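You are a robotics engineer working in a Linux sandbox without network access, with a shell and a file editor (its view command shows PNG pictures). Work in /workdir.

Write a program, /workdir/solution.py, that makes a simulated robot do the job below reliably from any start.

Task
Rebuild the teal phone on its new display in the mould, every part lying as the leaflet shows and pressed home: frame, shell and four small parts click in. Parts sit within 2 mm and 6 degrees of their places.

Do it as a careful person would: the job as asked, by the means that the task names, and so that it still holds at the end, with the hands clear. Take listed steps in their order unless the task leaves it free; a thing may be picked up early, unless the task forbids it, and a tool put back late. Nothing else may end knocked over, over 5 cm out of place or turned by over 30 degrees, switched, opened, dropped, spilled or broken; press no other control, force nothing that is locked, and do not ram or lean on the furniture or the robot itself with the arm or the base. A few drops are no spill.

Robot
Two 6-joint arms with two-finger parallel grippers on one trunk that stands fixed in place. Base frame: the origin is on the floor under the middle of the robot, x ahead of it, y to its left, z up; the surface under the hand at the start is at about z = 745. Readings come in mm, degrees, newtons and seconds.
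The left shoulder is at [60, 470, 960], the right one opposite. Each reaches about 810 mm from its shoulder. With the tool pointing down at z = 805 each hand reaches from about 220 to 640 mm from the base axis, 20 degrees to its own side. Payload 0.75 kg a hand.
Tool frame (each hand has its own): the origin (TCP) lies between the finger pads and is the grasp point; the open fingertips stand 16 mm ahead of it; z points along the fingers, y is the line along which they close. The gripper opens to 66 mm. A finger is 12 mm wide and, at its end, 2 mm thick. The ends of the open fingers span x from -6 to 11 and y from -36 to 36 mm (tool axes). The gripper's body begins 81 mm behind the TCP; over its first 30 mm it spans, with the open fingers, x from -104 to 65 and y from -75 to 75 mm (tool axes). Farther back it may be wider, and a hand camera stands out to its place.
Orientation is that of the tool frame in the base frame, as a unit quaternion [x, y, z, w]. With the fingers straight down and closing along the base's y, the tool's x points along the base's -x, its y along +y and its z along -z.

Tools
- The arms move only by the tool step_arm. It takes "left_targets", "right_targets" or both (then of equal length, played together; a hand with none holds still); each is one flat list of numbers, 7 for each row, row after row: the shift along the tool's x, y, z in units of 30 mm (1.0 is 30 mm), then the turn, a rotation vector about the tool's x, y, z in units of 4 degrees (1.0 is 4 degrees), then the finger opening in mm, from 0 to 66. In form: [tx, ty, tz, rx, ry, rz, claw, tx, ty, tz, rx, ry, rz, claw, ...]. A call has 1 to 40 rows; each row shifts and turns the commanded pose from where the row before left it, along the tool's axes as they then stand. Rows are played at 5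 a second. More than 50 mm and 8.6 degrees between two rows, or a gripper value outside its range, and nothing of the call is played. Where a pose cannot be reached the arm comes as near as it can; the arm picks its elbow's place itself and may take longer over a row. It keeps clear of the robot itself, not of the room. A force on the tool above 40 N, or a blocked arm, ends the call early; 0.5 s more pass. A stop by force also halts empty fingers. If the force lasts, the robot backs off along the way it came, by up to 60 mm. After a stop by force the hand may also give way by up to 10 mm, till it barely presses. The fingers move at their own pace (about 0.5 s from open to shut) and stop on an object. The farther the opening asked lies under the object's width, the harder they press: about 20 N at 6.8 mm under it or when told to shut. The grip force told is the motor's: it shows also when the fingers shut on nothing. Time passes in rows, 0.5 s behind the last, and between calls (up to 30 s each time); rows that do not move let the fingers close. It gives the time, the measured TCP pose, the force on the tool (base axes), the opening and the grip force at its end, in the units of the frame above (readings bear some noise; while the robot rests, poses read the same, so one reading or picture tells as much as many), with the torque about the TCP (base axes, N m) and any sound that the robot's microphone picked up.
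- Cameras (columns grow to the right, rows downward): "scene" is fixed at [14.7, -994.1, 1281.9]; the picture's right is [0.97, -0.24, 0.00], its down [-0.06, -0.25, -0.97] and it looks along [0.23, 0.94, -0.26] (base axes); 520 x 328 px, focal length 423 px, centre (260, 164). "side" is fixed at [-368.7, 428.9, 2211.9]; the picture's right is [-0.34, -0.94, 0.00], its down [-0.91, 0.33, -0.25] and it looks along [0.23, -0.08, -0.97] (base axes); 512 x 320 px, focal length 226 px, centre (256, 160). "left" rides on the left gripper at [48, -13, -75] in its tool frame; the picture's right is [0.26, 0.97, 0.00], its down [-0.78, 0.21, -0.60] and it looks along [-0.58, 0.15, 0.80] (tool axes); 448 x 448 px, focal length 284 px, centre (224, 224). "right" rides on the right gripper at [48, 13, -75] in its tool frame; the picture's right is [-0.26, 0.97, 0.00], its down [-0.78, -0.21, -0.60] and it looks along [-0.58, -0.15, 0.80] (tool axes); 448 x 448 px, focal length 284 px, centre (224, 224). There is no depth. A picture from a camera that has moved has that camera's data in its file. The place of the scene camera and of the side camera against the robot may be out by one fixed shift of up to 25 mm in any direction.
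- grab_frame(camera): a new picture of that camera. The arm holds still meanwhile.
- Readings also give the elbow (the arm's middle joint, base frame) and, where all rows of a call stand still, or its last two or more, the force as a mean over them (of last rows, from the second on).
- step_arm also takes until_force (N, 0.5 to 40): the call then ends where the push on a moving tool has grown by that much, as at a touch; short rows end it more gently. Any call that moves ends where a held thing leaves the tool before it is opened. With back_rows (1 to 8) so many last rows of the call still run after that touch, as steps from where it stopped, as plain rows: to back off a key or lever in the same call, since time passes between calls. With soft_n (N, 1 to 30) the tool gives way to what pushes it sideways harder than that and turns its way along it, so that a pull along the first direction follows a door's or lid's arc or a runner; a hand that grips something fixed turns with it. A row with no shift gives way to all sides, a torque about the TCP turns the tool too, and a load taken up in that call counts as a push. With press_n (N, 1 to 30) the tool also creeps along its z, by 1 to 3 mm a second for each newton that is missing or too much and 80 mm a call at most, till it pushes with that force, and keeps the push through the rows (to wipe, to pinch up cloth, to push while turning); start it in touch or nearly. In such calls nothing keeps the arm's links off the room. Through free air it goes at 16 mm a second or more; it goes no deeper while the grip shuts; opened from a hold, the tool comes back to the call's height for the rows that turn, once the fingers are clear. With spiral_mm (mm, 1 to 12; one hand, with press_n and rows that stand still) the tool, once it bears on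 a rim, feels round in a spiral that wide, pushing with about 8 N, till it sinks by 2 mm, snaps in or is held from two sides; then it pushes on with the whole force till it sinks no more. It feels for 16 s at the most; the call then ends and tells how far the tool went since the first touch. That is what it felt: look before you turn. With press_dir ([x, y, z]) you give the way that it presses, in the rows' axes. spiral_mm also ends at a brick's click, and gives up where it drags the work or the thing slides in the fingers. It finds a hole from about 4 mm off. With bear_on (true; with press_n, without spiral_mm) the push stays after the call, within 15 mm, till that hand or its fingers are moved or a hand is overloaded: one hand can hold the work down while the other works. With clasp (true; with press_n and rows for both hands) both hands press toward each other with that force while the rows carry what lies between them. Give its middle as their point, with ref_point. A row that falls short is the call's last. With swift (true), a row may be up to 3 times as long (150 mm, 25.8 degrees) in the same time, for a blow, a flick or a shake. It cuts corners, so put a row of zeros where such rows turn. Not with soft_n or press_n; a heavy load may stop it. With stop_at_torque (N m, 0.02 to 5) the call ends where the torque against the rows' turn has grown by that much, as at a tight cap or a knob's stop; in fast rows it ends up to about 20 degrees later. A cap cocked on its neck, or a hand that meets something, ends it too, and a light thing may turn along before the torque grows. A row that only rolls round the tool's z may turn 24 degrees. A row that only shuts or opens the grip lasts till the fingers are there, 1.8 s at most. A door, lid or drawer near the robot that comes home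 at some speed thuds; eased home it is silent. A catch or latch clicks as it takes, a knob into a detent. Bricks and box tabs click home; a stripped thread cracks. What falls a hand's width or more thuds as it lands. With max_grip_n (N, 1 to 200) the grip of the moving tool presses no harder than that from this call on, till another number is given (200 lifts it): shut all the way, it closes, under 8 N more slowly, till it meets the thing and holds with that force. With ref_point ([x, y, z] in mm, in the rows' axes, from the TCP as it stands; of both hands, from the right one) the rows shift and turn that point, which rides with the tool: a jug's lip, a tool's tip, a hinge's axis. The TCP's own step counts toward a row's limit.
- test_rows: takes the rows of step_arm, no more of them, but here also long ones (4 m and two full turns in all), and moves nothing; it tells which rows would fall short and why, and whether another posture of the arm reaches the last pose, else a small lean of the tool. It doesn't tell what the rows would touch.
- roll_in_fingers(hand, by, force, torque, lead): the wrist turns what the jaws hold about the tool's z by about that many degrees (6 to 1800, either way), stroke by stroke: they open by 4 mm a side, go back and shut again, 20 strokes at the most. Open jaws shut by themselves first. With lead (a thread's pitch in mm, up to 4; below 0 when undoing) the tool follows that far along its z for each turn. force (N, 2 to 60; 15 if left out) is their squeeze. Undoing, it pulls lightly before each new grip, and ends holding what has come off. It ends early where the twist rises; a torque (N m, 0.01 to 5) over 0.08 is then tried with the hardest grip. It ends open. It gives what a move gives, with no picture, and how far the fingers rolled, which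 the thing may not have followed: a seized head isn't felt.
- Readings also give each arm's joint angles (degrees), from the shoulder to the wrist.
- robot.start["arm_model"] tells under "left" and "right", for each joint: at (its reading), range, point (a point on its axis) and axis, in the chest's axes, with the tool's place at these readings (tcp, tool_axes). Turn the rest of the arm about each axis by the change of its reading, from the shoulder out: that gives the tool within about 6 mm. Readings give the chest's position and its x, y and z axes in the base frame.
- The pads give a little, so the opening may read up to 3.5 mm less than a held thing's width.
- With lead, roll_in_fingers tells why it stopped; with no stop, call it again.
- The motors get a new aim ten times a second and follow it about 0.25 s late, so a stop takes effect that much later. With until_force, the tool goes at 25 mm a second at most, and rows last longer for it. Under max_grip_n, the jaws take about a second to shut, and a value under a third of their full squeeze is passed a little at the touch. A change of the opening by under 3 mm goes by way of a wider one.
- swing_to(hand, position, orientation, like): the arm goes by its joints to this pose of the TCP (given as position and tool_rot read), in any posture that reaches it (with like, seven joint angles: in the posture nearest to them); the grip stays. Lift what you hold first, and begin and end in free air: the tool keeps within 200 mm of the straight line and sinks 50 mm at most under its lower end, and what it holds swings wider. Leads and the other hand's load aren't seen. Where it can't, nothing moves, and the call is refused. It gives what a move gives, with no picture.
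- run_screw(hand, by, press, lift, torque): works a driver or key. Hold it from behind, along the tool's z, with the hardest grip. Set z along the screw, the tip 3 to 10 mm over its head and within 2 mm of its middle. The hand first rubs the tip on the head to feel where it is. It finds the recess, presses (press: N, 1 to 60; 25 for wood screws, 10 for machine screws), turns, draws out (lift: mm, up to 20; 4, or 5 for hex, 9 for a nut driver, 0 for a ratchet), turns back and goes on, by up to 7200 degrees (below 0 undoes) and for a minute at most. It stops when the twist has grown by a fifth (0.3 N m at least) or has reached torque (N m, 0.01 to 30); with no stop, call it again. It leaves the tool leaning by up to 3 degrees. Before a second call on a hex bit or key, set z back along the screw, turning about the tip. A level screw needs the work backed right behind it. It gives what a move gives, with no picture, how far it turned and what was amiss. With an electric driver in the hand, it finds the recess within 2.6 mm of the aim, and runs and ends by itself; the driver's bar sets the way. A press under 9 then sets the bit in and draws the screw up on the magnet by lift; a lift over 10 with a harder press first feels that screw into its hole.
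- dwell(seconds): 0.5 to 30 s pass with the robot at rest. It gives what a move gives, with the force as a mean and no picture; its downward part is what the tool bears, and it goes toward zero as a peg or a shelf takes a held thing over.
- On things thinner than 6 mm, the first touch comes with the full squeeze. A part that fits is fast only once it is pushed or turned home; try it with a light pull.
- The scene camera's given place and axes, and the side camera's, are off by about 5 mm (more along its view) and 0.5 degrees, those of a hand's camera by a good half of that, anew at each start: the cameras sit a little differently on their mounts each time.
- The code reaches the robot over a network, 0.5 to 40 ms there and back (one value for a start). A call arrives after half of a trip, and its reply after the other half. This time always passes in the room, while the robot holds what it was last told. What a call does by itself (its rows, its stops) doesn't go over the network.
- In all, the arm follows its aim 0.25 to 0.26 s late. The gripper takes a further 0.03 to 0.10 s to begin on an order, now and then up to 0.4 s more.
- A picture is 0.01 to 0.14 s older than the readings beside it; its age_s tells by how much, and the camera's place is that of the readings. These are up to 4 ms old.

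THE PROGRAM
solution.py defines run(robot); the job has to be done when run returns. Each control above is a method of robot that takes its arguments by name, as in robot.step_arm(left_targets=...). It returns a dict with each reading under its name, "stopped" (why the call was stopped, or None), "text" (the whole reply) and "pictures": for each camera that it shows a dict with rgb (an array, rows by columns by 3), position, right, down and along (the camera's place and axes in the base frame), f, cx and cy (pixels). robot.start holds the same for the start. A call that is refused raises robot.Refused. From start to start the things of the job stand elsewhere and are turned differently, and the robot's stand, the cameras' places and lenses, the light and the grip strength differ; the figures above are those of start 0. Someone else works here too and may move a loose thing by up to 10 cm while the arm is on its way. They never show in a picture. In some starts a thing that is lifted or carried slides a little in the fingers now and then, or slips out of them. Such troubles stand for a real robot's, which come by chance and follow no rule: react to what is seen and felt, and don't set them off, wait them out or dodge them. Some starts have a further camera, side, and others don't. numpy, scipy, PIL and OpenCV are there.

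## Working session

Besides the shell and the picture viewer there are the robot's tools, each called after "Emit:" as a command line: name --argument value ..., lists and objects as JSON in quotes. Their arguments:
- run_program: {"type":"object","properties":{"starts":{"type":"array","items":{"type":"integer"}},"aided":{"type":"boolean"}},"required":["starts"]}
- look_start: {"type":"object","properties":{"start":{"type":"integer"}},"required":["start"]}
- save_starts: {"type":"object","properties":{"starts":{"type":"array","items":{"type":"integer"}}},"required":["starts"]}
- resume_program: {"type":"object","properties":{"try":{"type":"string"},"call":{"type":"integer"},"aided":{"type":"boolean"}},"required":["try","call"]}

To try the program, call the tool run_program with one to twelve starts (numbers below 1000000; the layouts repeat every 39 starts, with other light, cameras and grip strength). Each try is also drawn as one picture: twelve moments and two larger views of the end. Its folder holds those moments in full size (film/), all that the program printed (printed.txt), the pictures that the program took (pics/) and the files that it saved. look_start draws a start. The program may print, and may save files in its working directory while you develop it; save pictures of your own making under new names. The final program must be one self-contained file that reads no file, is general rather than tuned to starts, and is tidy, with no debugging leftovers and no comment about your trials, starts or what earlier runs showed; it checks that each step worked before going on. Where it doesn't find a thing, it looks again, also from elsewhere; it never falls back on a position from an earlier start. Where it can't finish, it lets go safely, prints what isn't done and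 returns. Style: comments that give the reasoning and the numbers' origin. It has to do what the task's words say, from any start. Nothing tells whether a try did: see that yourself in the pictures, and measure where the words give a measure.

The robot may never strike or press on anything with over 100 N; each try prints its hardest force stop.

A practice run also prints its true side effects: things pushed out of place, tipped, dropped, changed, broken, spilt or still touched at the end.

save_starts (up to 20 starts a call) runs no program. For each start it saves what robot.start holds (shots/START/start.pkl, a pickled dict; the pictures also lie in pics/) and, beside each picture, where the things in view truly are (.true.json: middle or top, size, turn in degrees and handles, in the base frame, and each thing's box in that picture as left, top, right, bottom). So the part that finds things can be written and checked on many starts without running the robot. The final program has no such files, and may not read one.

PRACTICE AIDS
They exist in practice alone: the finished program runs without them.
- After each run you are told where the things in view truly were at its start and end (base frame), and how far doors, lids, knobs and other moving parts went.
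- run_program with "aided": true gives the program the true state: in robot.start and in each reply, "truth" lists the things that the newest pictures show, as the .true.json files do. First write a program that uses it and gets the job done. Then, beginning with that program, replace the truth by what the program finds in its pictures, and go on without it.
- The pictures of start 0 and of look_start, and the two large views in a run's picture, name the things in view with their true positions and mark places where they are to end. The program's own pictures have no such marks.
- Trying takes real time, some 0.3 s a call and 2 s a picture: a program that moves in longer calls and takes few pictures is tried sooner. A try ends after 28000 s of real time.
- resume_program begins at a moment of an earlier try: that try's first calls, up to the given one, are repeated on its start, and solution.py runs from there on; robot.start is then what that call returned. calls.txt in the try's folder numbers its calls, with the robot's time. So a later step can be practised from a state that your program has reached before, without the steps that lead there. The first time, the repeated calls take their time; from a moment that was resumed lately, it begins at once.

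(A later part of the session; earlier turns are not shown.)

View /workdir/v/a.png

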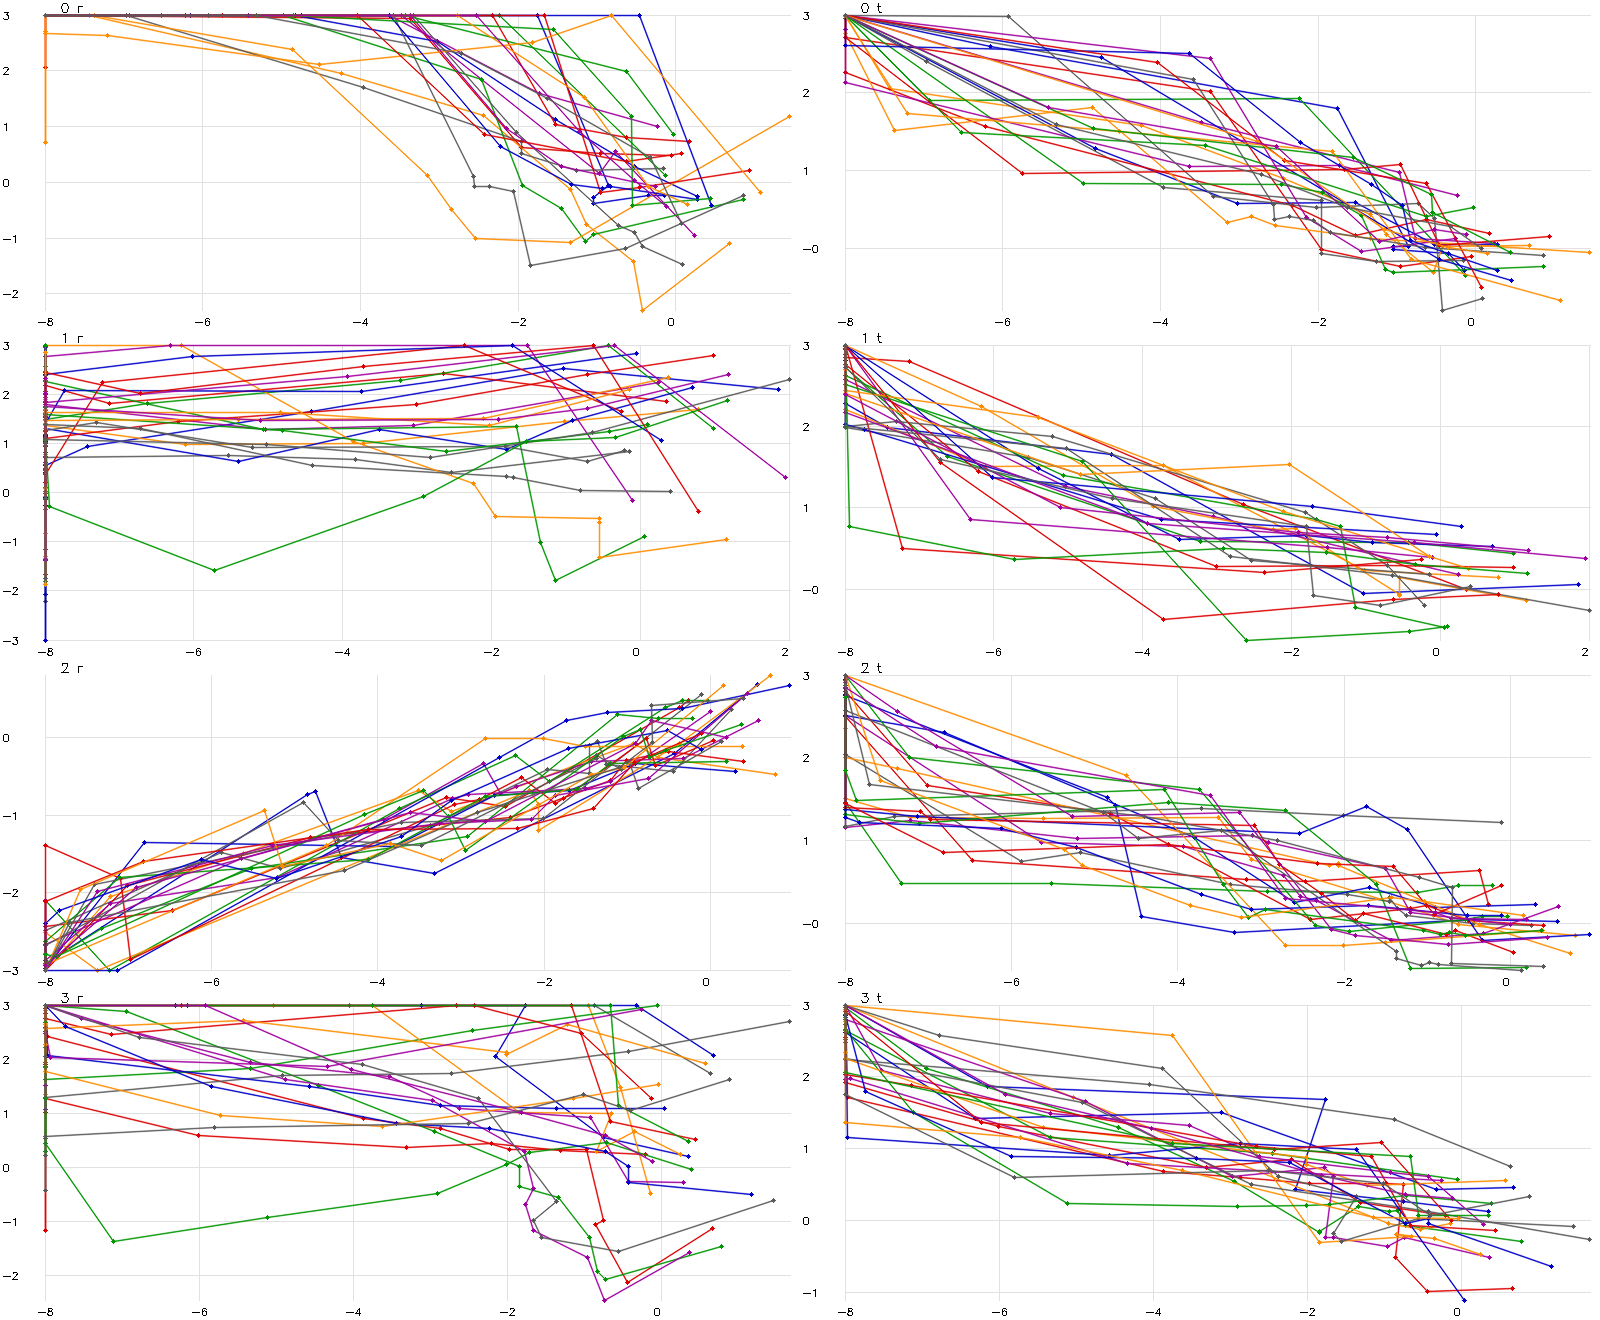

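```bash
cd /workdir; wc src/*; cat src/a_base.py src/b_arm.py
```

```text
   52   125  1083 src/a_base.py
  105   759  5946 src/b_arm.py
   58   405  2934 src/c_model.py
   50   561  3652 src/d_things.py
  214  1544 12500 src/e_vision.py
  479  3394 26115 total
import cv2
import numpy as np
from scipy.spatial.transform import Rotation

# ---------------------------------------------------------------- poses (4x4 matrices, mm and degrees)


def turn(vector):
    return Rotation.from_rotvec(vector, degrees=True).as_matrix()


def turn_of(matrix):
    return Rotation.from_matrix(matrix[:3, :3]).as_rotvec(degrees=True)


def pose(position=(0, 0, 0), axes=np.eye(3)):
    out = np.eye(4)
    out[:3, :3], out[:3, 3] = axes, position
    return out


def flat(x=0, y=0, z=0, yaw=0):
    return pose((x, y, z), turn((0, 0, yaw)))


def inv(p):
    return pose(-p[:3, :3].T @ p[:3, 3], p[:3, :3].T)


def carry(p, points):
    return np.asarray(points, float) @ p[:3, :3].T + p[:3, 3]


def twist(p):
    """A small pose as six numbers: shift and rotation vector."""
    return np.r_[p[:3, 3], turn_of(p)]


def untwist(six):
    return pose(six[:3], turn(six[3:]))


def yaw_of(p):
    return np.degrees(np.arctan2(p[1, 0], p[0, 0]))


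def wrap(angle, period=360):
    return (angle + period / 2) % period - period / 2


norm = np.linalg.norm

# ---------------------------------------------------------------- the arms

# Link lengths and joint ranges as robot.start['arm_model'] gives them; all joints are counted as on the right arm.
UPPER_ARM, FOREARM, HAND = np.array([59.55, 0, 300]), 300, 199.7
LOWEST, HIGHEST = np.array([-175, -104, 2, -175, -105, -175]), np.array([175, 70, 178, 175, 126, 175])
# A joint stays put until its command leads by this much (degrees), and yields this much to a torque (N m a degree).
STICTION = np.array([0.15, 0.6, 0.4, 0.12, 0.2, 0.25])
STIFFNESS = np.array([1.5, 4.6, 3.9, 0.3, 0.8, 0.2])
DOWN = turn((0, 180, 0))


class Arm:
    def __init__(self, robot, side):
        self.robot, self.side = robot, side
        self.mirror = 1 if side == 'right' else -1
        self.shoulder = np.array(robot.start['chest position']) + (60, -470 * self.mirror, 0)
        self.grip, self.heard = 66, ''
        self.note(robot.start)
        self.command, self.slack = self.pose, np.zeros(6)

    def note(self, reply):
        name = self.side + '_'
        self.pose = pose(reply[name + 'position'], Rotation.from_quat(reply[name + 'tool_rot']).as_matrix())
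        self.force, self.opening = np.array(reply[name + 'contact_force']), reply[name + 'opening']
        self.stopped, self.reply = reply.get('stopped'), reply

    def joints(self, tool):
        """Joint angles for a tool pose, elbow up; None beyond the arm's stretch."""
        wrist = tool[:3, 3] - HAND * tool[:3, 2] - self.shoulder
        upper, crank = norm(UPPER_ARM), np.arctan2(UPPER_ARM[0], UPPER_ARM[2])
        cosine = (wrist @ wrist - upper ** 2 - FOREARM ** 2) / (2 * upper * FOREARM)
        if cosine > 1:
            return None
        bend = np.arccos(cosine)
        rise = np.arctan2(norm(wrist[:2]), wrist[2]) - np.arctan2(FOREARM * np.sin(bend), upper + FOREARM * cosine)
        waist, shoulder, elbow = np.degrees([np.arctan2(wrist[1], wrist[0]), rise - crank, bend + crank])
        forearm = turn((0, 0, waist)) @ turn((0, shoulder + elbow, 0))
        return np.r_[waist, shoulder, elbow, Rotation.from_matrix(forearm.T @ tool[:3, :3]).as_euler('ZYZ', degrees=True)]

    def spare(self, tool):
        """How far (mm) the wrist stays within the arm's stretch; negative too where a joint nears its end."""
        joints = self.joints(tool)
        stretch = norm(UPPER_ARM) + FOREARM - norm(tool[:3, 3] - HAND * tool[:3, 2] - self.shoulder)
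        if joints is None:
            return stretch
        return min(stretch, 4 * min((joints - LOWEST).min(), (HIGHEST - joints).min(), joints[4] - 8))

    def gearing(self, point):
        """How far each joint turns for a shift of the tool, and how far a point on the tool shifts for each joint."""
        start = self.joints(self.pose)
        rates = np.array([self.joints(flat(*point) @ untwist(0.01 * k) @ flat(*-point) @ self.pose) - start
                          for k in np.eye(6)]).T * 100
        return rates[:, :3], np.linalg.inv(rates)[:3]

    def lag(self):
        return wrap(self.joints(self.command) - self.joints(self.pose))

    def play(self, poses, **options):
        """Command these poses, a row each."""
        rows, before = [], self.joints(self.pose)
        for step in poses:
            rows += [*twist(inv(self.command) @ step) / (30, 30, 30, 4, 4, 4), self.grip]
            self.command = step
        self.note(self.robot.step_arm(**{self.side + '_targets': [float(x) for x in rows]}, **options))
        # slack is each joint's lag where it would rest unloaded; one that has just been dragged lags by its stiction more.
        moved, lag = wrap(self.joints(self.pose) - before), self.lag()
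        self.slack = np.clip(self.slack, lag - STICTION, lag + STICTION)
        self.slack += np.clip(np.abs(moved) / 0.06 - 1, 0, 1) * (lag - np.sign(moved) * STICTION - self.slack)

    def line(self, goal, pace=45):
        """Rows along a straight line from the present command, at most pace mm and 8 degrees each."""
        start = self.command
        roll = self.joints(goal)[5] - self.joints(start)[5]  # the way round that keeps the last joint in its range
        shift, tilt = goal[:3, 3] - start[:3, 3], turn_of(goal @ flat(yaw=-roll) @ inv(start))
        count = int(max(1, np.ceil(norm(shift) / pace), np.ceil(norm(tilt + roll * start[:3, 2]) / 7)))
        return [pose(start[:3, 3] + shift * k, turn(tilt * k) @ start[:3, :3] @ turn((0, 0, roll * k)))
                for k in np.arange(1, count + 1) / count]

    def swing(self, goal):
        self.note(self.robot.swing_to(hand=self.side, position=goal[:3, 3].tolist(),
                                      orientation=Rotation.from_matrix(goal[:3, :3]).as_quat().tolist()))
        self.command = goal
        self.slack = self.lag()

    def nudge(self, point, shift, care=(1, 1, 1)):
        """Shift a point of the tool by a small amount, choosing the command that gets past the joints' stiction."""
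        turns, shifts = self.gearing(point)
        lead = self.lag() - self.slack
        best = np.zeros(3)
        for spread in (max(12, 1.5 * norm(shift)), 4, 1.2, 0.3):
            steps = best + spread * SCATTER
            leads = lead + steps @ turns.T
            held = np.clip(leads, -STICTION, STICTION)
            miss = ((leads - held) @ shifts.T - shift) * care
            # Joints left near their slack don't creep, and less rests on the stiction's exact size.
            cost = (miss ** 2).sum(1) + 0.02 * ((held / STICTION) ** 2).sum(1) + 0.002 * (steps ** 2).sum(1)
            best = steps[np.argmin(cost)]
        # The arm ignores changes of under 1 mm, so a short step is begun from 1.2 mm farther back.
        rows = [flat(*best) @ self.command]
        if norm(best) < 1.2:
            rows.insert(0, flat(*best * (1 - 2.4 / max(norm(best), 1e-6))) @ self.command)
        self.play(rows)


SCATTER = np.r_[np.zeros((1, 3)), np.random.default_rng(0).uniform(-1, 1, (3000, 3))]
```

```bash
cd /workdir; cat src/c_model.py src/d_things.py src/e_vision.py; cat dev.py
```

```text
# ---------------------------------------------------------------- shapes


def outline(x, y, length, width, radius, spacing=None):
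    """Points round a rounded rectangle, anticlockwise, with their outward normals.

    Without spacing these are the polygon's corners; with it, evenly spread samples of its edge."""
    radius = min(radius, length / 2, width / 2)
    half = np.array([length / 2 - radius, width / 2 - radius])
    corners = half * np.array([[1, 1], [-1, 1], [-1, -1], [1, -1], [1, 1]])
    points, normals = [], []
    for k in range(4):
        if spacing:
            arc = round(radius * np.pi / 2 / spacing + 0.2)
            side = round(norm(corners[k + 1] - corners[k]) / spacing)
            angles = k + (np.arange(arc) + 0.5) / max(arc, 1)
            steps = (np.arange(side) + 1) / (side + 1)
        else:
            angles, steps = k + np.linspace(0, 1, 6 if radius else 1), []
        for angle, step in [(a, 0) for a in angles] + [(k + 1, s) for s in steps]:
            normal = np.array([np.cos(angle * np.pi / 2), np.sin(angle * np.pi / 2)])
            points.append(corners[k] + step * (corners[k + 1] - corners[k]) + radius * normal)
            normals.append(normal)
    return np.reshape(points, (-1, 2)) + (x, y), np.reshape(normals, (-1, 2))


def lifted(points, z):
    return np.c_[points, np.full(len(points), float(z))]


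class Slab:
    """An upright block with a rounded-rectangle plan; with wall it is a rim round a pocket.

    edges names the edges that are crisp enough to measure on: t(op), f(oot), i(nner top), j (inner foot)."""

    def __init__(self, x, y, length, width, radius, z0, z1, top, side=None, wall=0, edges='t'):
        self.plan, self.z0, self.z1, self.wall, self.edges = (x, y, length, width, radius), z0, z1, wall, edges
        self.top, self.side = top, side or tuple(0.55 * c for c in top)
        inner = (x, y, length - 2 * wall, width - 2 * wall, max(radius - wall, 0.01 * radius))
        outer = outline(*self.plan)[0]
        self.lids, self.flanks = [lifted(outer, z1)], []
        rings = [outer]
        if wall:
            hole = outline(*inner)[0]
            rings.append(hole[::-1])
            self.lids = [lifted([outer[k - 1], outer[k], hole[k], hole[k - 1]], z1) for k in range(len(outer))]
        if z1 > z0:
            self.flanks = [np.r_[lifted([r[k - 1], r[k]], z0), lifted([r[k], r[k - 1]], z1)]
                           for r in rings for k in range(len(r))]
        spacing = np.clip((length + width) / 30, 1.2, 3)
        samples = [np.zeros((0, 7))]
        for kind in edges:
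            points, normals = outline(*(inner if kind in 'ij' else self.plan), spacing)
            normals = -normals if kind in 'ij' else normals
            foot = kind in 'fj'
            samples.append(np.c_[lifted(points, z0 if foot else z1), lifted(normals, 0), np.full(len(points), foot)])
        self.samples = np.concatenate(samples)

GREEN, BLUE, BEIGE = (66, 115, 64), (88, 120, 150), (170, 163, 145)
METAL, GREY, DARK, BLACK = (175, 175, 170), (135, 138, 146), (58, 58, 62), (25, 25, 25)
RED, ORANGE, YELLOW, GOLD, TEAL = (135, 48, 42), (175, 105, 55), (200, 160, 45), (175, 140, 55), (42, 105, 118)
BOARD, NAVY, PALE, IVORY = (48, 95, 58), (45, 52, 115), (170, 174, 182), (200, 195, 175)


def mark(x, y, length, width, z, colour, radius=0, edges='t'):
    return Slab(x, y, length, width, radius, z, z, colour, edges=edges)


def disc(x, y, diameter, z, colour, edges='t'):
    return mark(x, y, diameter, diameter, z, colour, diameter / 2, edges)


SHAPES = dict(
    display=[Slab(0, 0, 127.4, 58.7, 6.8, 0, 1.7, BLACK, BLACK, edges='tf'), mark(0, 0, 125.1, 56.1, 1.7, METAL, 5.5),
             mark(6, -4, 72.4, 8, 1.7, ORANGE), mark(51, 1, 18, 38.2, 1.7, (215, 140, 95)),
             mark(-33.2, -4, 6, 10.1, 1.7, YELLOW), mark(51.5, 10, 9, 12.1, 1.7, (70, 120, 170))],
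    frame=[Slab(0, 0, 128.2, 59.2, 7, 0, 0.7, BLACK, BLACK, edges='tf'), mark(0, 0, 120.1, 52, 0.7, GREY, 1),
           mark(8.2, 0, 55.6, 52, 0.7, PALE, edges=''), mark(48.2, 0, 24.6, 52.4, 0.7, DARK),
           mark(-34.9, -9.1, 12, 13.1, 0.7, ORANGE), mark(-33.7, 18.3, 4.9, 5.2, 0.7, (160, 142, 40)),
           mark(8.4, 10.4, 36, 5.3, 0.7, (200, 204, 208)), mark(8.4, -10.4, 36, 5.3, 0.7, (200, 204, 208)),
           Slab(0, 0, 125.3, 55.7, 5, 0.7, 1.8, BLACK, BLACK, wall=1.6, edges='i')],
    shell=[Slab(0, 0, 128.3, 59.4, 7.3, 0, 5.6, TEAL, edges='tf'), disc(-39.6, 0.2, 4.1, 5.6, IVORY),
           disc(-39.5, 14, 13.6, 6.7, DARK)],
    vib=[Slab(0, 0, 8.4, 8.4, 4.2, 0, 3.1, METAL), disc(0, 0, 6.3, 3.45, (45, 85, 160))],
    ear=[Slab(0, 0, 6.5, 13.5, 0, 0, 3, METAL), mark(0, 0, 4, 11, 3.45, (140, 38, 35))],
    selfie=[Slab(0, 0, 8, 8, 0, 0, 2.9, (45, 45, 45), edges='tf'), disc(0, 0, 2.9, 5, (25, 32, 70))],
    jack=[Slab(0, 0, 13.7, 6.5, 0, 0, 4.1, IVORY, (150, 150, 135), edges='tf'), mark(5.4, 0, 2.4, 6.1, 4.1, DARK)],
    cam=[Slab(0, 0, 11, 11, 0, 0, 2.8, GOLD, edges='tf'),
         Slab(0, 0, 8.3, 8.3, 4.15, 2.8, 3.7, (50, 50, 52), BLACK, edges='tf')],
    shield=[Slab(0, 0, 17.3, 25.2, 0, 0, 1.8, METAL), mark(0, 0, 12, 20, 2.1, ORANGE)],
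    speaker=[Slab(0, 0, 19, 13, 0, 0, 4, (45, 45, 45), edges='tf'), mark(0, 0, 12.9, 8.8, 4, METAL)],
    glass=[Slab(0, 0, 12.5, 12.5, 6.25, 0, 2.4, METAL), disc(0, 0, 10.8, 2.6, BLACK)],
    main=[Slab(0, 0, 28, 50, 0, 0, 0.7, BOARD, edges='tf'),
          disc(9.9, 21, 5.2, 0.7, (205, 180, 110)), disc(9.9, -21, 5.2, 0.7, (205, 180, 110)),
          disc(9.9, 21, 2.4, 0.7, DARK, ''), disc(9.9, -21, 2.4, 0.7, DARK, ''),
          Slab(-5.1, 14, 13.8, 13.8, 0, 0.7, 1.4, (140, 145, 120), wall=1.2, edges='ti'),
          Slab(10.1, 0, 3.2, 11.8, 0, 0.7, 2.2, DARK), Slab(-3.1, -9, 14.1, 22.2, 0, 0.7, 2, METAL),
          mark(-3.1, -3.6, 12.1, 9.3, 2.2, DARK), mark(-3.1, -14.2, 12.1, 9.6, 2.2, DARK)],
    charge=[Slab(0, 0, 20, 22, 0, 0, 0.7, NAVY, edges='tf'),
            disc(-6, 7, 5.4, 0.7, (190, 165, 105)), disc(-6, -7, 5.4, 0.7, (190, 165, 105)),
            disc(-6, 7, 2.6, 0.7, DARK, ''), disc(-6, -7, 2.6, 0.7, DARK, ''),
            Slab(0.2, 6.7, 3.4, 3, 0, 0.7, 1.6, GOLD), Slab(6.4, -2, 6.6, 7.8, 0, 0.7, 3.2, METAL)],
    batt=[Slab(0, 0, 53, 43.1, 0, 0, 4.5, (50, 50, 50), edges='tf'), mark(-22.6, 0, 7.2, 41.3, 4.5, YELLOW)],
    modules=[Slab(0, 0, 206, 204, 6, 0, 4, BLUE, edges='tf')],
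    panels=[Slab(0, 0, 150, 262, 6, 0, 4, BEIGE, edges='tf')],
    mould=[Slab(0, 0, 176, 106, 6, 0, 8.7, METAL, (60, 85, 55), edges='t'),
           Slab(0, 0, 116.4, 44, 0, 8.7, 17.2, RED, (35, 18, 15), edges='t')],
)
# ---------------------------------------------------------------- seeing

FINE = 4  # shapes are drawn this many times finer than the picture


class View:
    """One picture with its camera's pose, and what the shapes would look like in it."""

    def __init__(self, picture, camera=None):
        self.image = np.sqrt(picture['rgb'].astype(np.float32) + 12)  # evens out shadow and glare
        self.focal, self.centre = picture['f'], np.array([picture['cx'], picture['cy']]) - 0.5
        axes = np.array([picture['right'], picture['down'], picture['along']]).T
        self.told = pose(picture['position'], Rotation.from_matrix(axes).as_matrix())
        self.camera = self.told if camera is None else camera
        self.size = np.array(self.image.shape[1::-1])
        self.hidden = np.zeros(self.image.shape[:2], np.uint8)

    def pixels(self, points):
        """Pixel positions of points given in the camera's frame."""
        return points[..., :2] / np.maximum(points[..., 2:], 1) * self.focal + self.centre

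    def project(self, points):
        return self.pixels(carry(inv(self.camera), points))

    def is_clear(self, pixels, margin=0):
        """Whether these pixels lie in the picture and not behind the fingers."""
        inside = np.all((pixels >= margin) & (pixels <= self.size - 1 - margin), -1)
        u, v = np.moveaxis(np.clip(np.rint(pixels), 0, self.size - 1).astype(int), -1, 0)
        return inside & (self.hidden[v, u] == 0)

    def draw(self, bodies, ground=GREEN, window=None):
        """Paint (shape, pose) pairs in order. Gives the colours, and which slab shows at each fine pixel."""
        low, high = window if window is not None else (np.zeros(2, int), self.size)
        shape = tuple((high - low)[::-1] * FINE)
        colours, owner = np.empty(shape + (3,), np.uint8), np.zeros(shape, np.int16)
        colours[:] = ground
        number = 0
        for slabs, place in bodies:
            to_camera = inv(self.camera) @ place
            for slab in slabs:
                number += 1
                for faces, colour in ((slab.flanks, slab.side), (slab.lids, slab.top)):
                    if not len(faces):
                        continue
                    faces = carry(to_camera, faces)
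                    fine = (self.pixels(faces) - low + 0.5) * FINE - 0.5
                    after = np.roll(fine, -1, 1)
                    facing = (fine[..., 0] * after[..., 1] - fine[..., 1] * after[..., 0]).sum(1) < 0
                    shown = (fine.max(1) > 0).all(1) & (fine.min(1) < shape[::-1]).all(1)
                    for polygon in np.rint(fine[facing & shown & (faces[..., 2].min(1) > 15)] * 16).astype(np.int32):
                        cv2.fillConvexPoly(colours, polygon, colour, shift=4)
                        cv2.fillConvexPoly(owner, polygon, number, shift=4)
        small = cv2.resize(colours, tuple(high - low), interpolation=cv2.INTER_AREA).astype(np.float32)
        return np.sqrt(cv2.GaussianBlur(small, (0, 0), 0.7) + 12), owner


def cross_sections(image, pixels, normals, offsets):
    """The image's colours along each normal, averaged over three lines side by side."""
    along = normals[:, ::-1] * (1, -1)
    lines = pixels[:, None] + normals[:, None] * offsets[:, None]
    return sum(cv2.remap(image, (lines + k * along[:, None]).astype(np.float32), None, cv2.INTER_LINEAR,
                         borderMode=cv2.BORDER_REPLICATE) for k in (-1, 0, 1)) / 3


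class Edges:
    """Points on the shapes' visible edges, each with how well the picture matches at shifts across it."""

    def __init__(self, view, bodies, wanted, reach, ground=GREEN):
        rows, number = [np.zeros((0, 9))], 0
        for index, (slabs, place) in enumerate(bodies):
            for slab in slabs:
                number += 1
                if index in wanted:
                    s = slab.samples
                    rows.append(np.c_[carry(place, s[:, :3]), s[:, 3:6] @ place[:3, :3].T, s[:, 6],
                                      np.tile((number, index), (len(s), 1))])
        rows = np.concatenate(rows)
        self.total = len(rows)
        points = carry(inv(view.camera), rows[:, :3])
        outward = rows[:, 3:6] @ view.camera[:3, :3]
        up = np.array([place[:3, 2] for _, place in bodies])[rows[:, 8].astype(int)] @ view.camera[:3, :3]
        pixels = view.pixels(points)
        normals = (view.pixels(points + np.cross(up, outward) * 0.1) - pixels)[:, ::-1] * (-1, 1)
        normals /= norm(normals, axis=1, keepdims=True) + 1e-9
        keep = (points[:, 2] > 20) & ((rows[:, 6] == 0) | ((outward * points).sum(1) < 0))
        for offset in (-2.5, 0, 2.5):
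            keep &= view.is_clear(pixels + offset * normals, 1)
        self.shifts = np.arange(-reach, reach + 0.25, 0.5)
        self.scores = np.zeros((0, len(self.shifts)))
        if keep.any():
            low = np.maximum(pixels[keep].min(0).astype(int) - 8, 0)
            drawn, owner = view.draw(bodies, ground, (low, np.minimum(pixels[keep].max(0).astype(int) + 9, view.size)))
            u, v = np.rint((pixels[keep] - low + 0.5) * FINE - 0.5).astype(int).T
            model = cross_sections(drawn, pixels[keep] - low, normals[keep], np.arange(-6, 7) / 2)
            model -= model.mean(1, keepdims=True)
            contrast = norm(model, axis=(1, 2))
            # An edge counts if nothing drawn later covers it and it stands out from what lies behind.
            shows = (cv2.dilate(owner, np.ones((5, 5)))[v, u] == rows[keep, 7]) & (contrast > 2)
            keep[keep] = shows
        self.points, self.pixels, self.normals = rows[keep, :3], pixels[keep], normals[keep]
        self.slab, self.body, self.rows = rows[keep, 7].astype(int), rows[keep, 8].astype(int), rows[keep]
        if keep.any():
            model, contrast = model[shows], contrast[shows, None]
            seen = cross_sections(view.image, self.pixels, self.normals, np.arange(-reach - 3, reach + 3.25, 0.5))
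            seen = np.lib.stride_tricks.sliding_window_view(seen, 13, axis=1)
            seen = seen - seen.mean(3, keepdims=True)
            # Normalised correlation, damped where the picture is much fainter than the model.
            spread = np.sqrt((seen ** 2).sum((2, 3)) + 0.5 + (0.2 * contrast) ** 2)
            self.scores = np.einsum('nsck,nkc->ns', seen, model) / contrast / spread

    def match(self, expected, width):
        """For each point the best matching shift near the expected one, and a weight for it."""
        s = self.scores
        peaks = (s[:, 1:-1] >= s[:, :-2]) & (s[:, 1:-1] >= s[:, 2:])
        merit = np.clip(s[:, 1:-1] - 0.4, 0, 1) ** 2 * peaks
        best = np.argmax(merit / (1 + ((self.shifts[1:-1] - expected[:, None]) / width) ** 2), 1)
        left, top, right = (s[np.arange(len(s)), best + k] for k in range(3))
        found = self.shifts[best + 1] + 0.25 * (right - left) / np.maximum(2 * top - left - right, 1e-6)
        found += 0.5 / FINE  # filled polygons come out half a fine pixel too large
        weight = merit[np.arange(len(s)), best] / 0.25 / (1 + ((found - expected) / width) ** 2) ** 2
        return np.where(weight > 0, found, expected), np.minimum(weight, 1)

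    def slopes(self, view, pivot):
        """How far each point moves across its edge as its body shifts and turns in the pivot's frame."""
        to_camera = inv(view.camera) @ pivot
        local = carry(inv(pivot), self.points)
        points = carry(to_camera, local)
        pull = np.c_[self.normals, -(self.normals * points[:, :2]).sum(1) / points[:, 2]] * view.focal / points[:, 2:]
        pull = pull @ to_camera[:3, :3]
        return np.c_[pull, np.cross(local, pull) * np.pi / 180]


def align(view, bodies, wanted, pivot, leeway, reaches, ground=GREEN):
    """Find the motion of the wanted bodies, as one, that brings their edges onto the picture's.

    leeway: how far they may plausibly shift along and turn about the pivot's axes. reaches: pixels
    searched in each pass. Gives the motion, the share of the edge points that agree with it, their
    number, and the doubt that is left on the six freedoms."""
    prior = np.diag(1 / np.square(leeway))
    motion, share, count, doubt = np.eye(4), 0.0, 0, np.array(leeway, float)
    for reach in reaches:
        moved = [(slabs, motion @ place if k in wanted else place) for k, (slabs, place) in enumerate(bodies)]
        edges = Edges(view, moved, wanted, reach, ground)
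        if len(edges.points) < 4:
            return motion, 0.0, 0, doubt
        slopes, so_far, step = edges.slopes(view, motion @ pivot), twist(inv(pivot) @ motion @ pivot), np.zeros(6)
        for width in np.geomspace(reach, 0.7, 8):
            found, weight = edges.match(slopes @ step, width)
            weighted = slopes.T * weight / max(0.6, width / 2) ** 2  # edges are good to about 0.6 px
            information = weighted @ slopes + prior
            step = np.linalg.solve(information, weighted @ found - prior @ so_far)
        motion = motion @ pivot @ untwist(step) @ inv(pivot)
        agree = weight > 0.15
        share, count, doubt = agree.mean(), agree.sum(), np.sqrt(np.diag(np.linalg.inv(information)))
    return motion, share, count, doubt


def from_above(view, plane, half, scale):
    """The picture laid onto a plane: a square map of this half width (mm) at scale mm a pixel."""
    ticks = np.arange(-round(half / scale), round(half / scale) + 1) * scale
    grid = np.stack(np.meshgrid(ticks, -ticks) + (np.zeros((len(ticks),) * 2),), -1)
    points = carry(inv(view.camera) @ plane, grid)
    pixels = view.pixels(points)
    coarser = scale * view.focal / norm(plane[:3, 3] - view.camera[:3, 3])
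    image = cv2.GaussianBlur(view.image, (0, 0), coarser / 2) if coarser > 1.2 else view.image
    return cv2.remap(image, pixels.astype(np.float32), None, cv2.INTER_LINEAR), \
        view.is_clear(pixels) & (points[..., 2] > 20)


def search(view, bodies, centre, height, size, half, yaws, scale, ground=GREEN):
    """Slide and turn a drawing of the bodies (posed about their own origin) over the picture.

    They are sought within half of centre, their main face lying height above it; size is the radius
    that the drawing covers. Gives the best pose and its correlation."""
    plane = flat(*centre[:2], centre[2] + height)
    seen, clear = from_above(view, plane, half + size, scale)
    backdrop = np.sqrt(np.array(ground, np.float32) + 12)
    seen = (seen - backdrop) * clear[..., None]
    n = 2 * round(size / scale) + 1
    above = View(dict(rgb=np.zeros((n, n, 3)), f=1e5 / scale, cx=n / 2, cy=n / 2, position=(0, 0, 1e5),
                      right=(1, 0, 0), down=(0, -1, 0), along=(0, 0, -1)))
    drawing = above.draw(bodies, ground)[0] - backdrop
    best = (-1, None)
    for yaw in yaws:
        turned = cv2.warpAffine(drawing, cv2.getRotationMatrix2D(((n - 1) / 2,) * 2, float(yaw), 1), (n, n))
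        turned -= turned.mean((0, 1))
        region = cv2.dilate((np.abs(turned - turned[0, 0]).sum(2) > 0.3).astype(np.float32), np.ones((9, 9)))
        score = masked_correlation(seen, clear.astype(np.float32), turned, region)
        row, column = np.unravel_index(np.argmax(score), score.shape)
        if score[row, column] > best[0]:
            middle = (len(score) - 1) / 2
            best = score[row, column], flat(centre[0] + (column - middle) * scale,
                                            centre[1] - (row - middle) * scale, centre[2], yaw)
    return best[1], best[0]


def masked_correlation(seen, clear, drawing, region):
    """Normalised correlation over the pixels that are both in the drawing's region and in clear view."""
    def slide(a, b):
        return cv2.matchTemplate(np.ascontiguousarray(a, np.float32), np.ascontiguousarray(b, np.float32), cv2.TM_CCORR)

    drawing = drawing * region[..., None]
    count = slide(clear, region) + 1
    product, seen_power = slide(seen, drawing), slide((seen ** 2).sum(2), region)
    drawn_power = slide(clear, (drawing ** 2).sum(2))
    for k in range(3):
        seen_sum, drawn_sum = slide(seen[..., k], region), slide(clear, drawing[..., k])
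        product -= seen_sum * drawn_sum / count
        seen_power -= seen_sum ** 2 / count
        drawn_power -= drawn_sum ** 2 / count
    drawn_power = np.maximum(drawn_power, 0) + 1
    score = product / np.sqrt((np.maximum(seen_power, 0) + 0.1 * drawn_power) * drawn_power)
    return score * np.minimum(count / region.sum() / 0.7, 1)  # mostly hidden matches count less

import pickle,json,sys,time,glob,os
for f in ['a_base','c_model','d_things','e_vision']: exec(open(f'/workdir/src/{f}.py').read())
PL={'vib':(-78,-78),'ear':(-32,-78),'selfie':(14,-78),'jack':(66,-78),'glass':(80,-22),'speaker':(28,-22),'shield':(-26,-22),'cam':(-78,-22),'main':(-72,56),'charge':(-16,56),'batt':(58,56)}
PP={'display':(0,-90),'frame':(0,0),'shell':(0,90)}
def group(n):
    if n=='mould': return [(SHAPES[n],np.eye(4))]
    return [(SHAPES[n],np.eye(4))]+[(SHAPES[k],flat(*xy,13)) for k,xy in (PL if n=='modules' else PP).items()]
def rough_hide(v,h):
    P=np.array([[[0,135],[140,128],[140,168],[10,448],[0,448]],[[312,172],[292,204],[335,448],[448,448],[448,240]]])
    if h=='right':P[...,0]=447-P[...,0]
    cv2.fillPoly(v.hidden,[P[0]],1);cv2.fillPoly(v.hidden,[P[1]],1);v.hidden=cv2.dilate(v.hidden,np.ones((9,9)))
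def rgb(im): return np.clip(im**2-12,0,255).astype(np.uint8)[...,::-1].copy()
def overlay(v,bodies,wanted=None,sc=2,ground=GREEN):
    im=cv2.resize(rgb(v.image),None,fx=sc,fy=sc,interpolation=cv2.INTER_CUBIC)
    e=Edges(v,bodies,range(len(bodies)) if wanted is None else wanted,2,ground)
    if len(e.points):
        f,w=e.match(np.zeros(len(e.points)),.7)
        for p,k in zip(e.pixels,w):
            cv2.circle(im,tuple(np.rint(((p+.5)*sc-.5)*16).astype(int)),12,(0,255,0) if k>.15 else (0,0,255),-1,cv2.LINE_AA,4)
    return im
def mont(ims,cols,out='/workdir/v/a.png'):
    h=max(i.shape[0] for i in ims);w=max(i.shape[1] for i in ims)
    M=np.zeros(((len(ims)+cols-1)//cols*h,cols*w,3),np.uint8)
    for k,i in enumerate(ims):
        r,c=divmod(k,cols);M[r*h:r*h+i.shape[0],c*w:c*w+i.shape[1]]=i
    cv2.imwrite(out,M)
def label(im,t): cv2.putText(im,t,(3,13),0,.45,(0,255,255),1);return im
np.set_printoptions(suppress=True,precision=2,linewidth=160)
```

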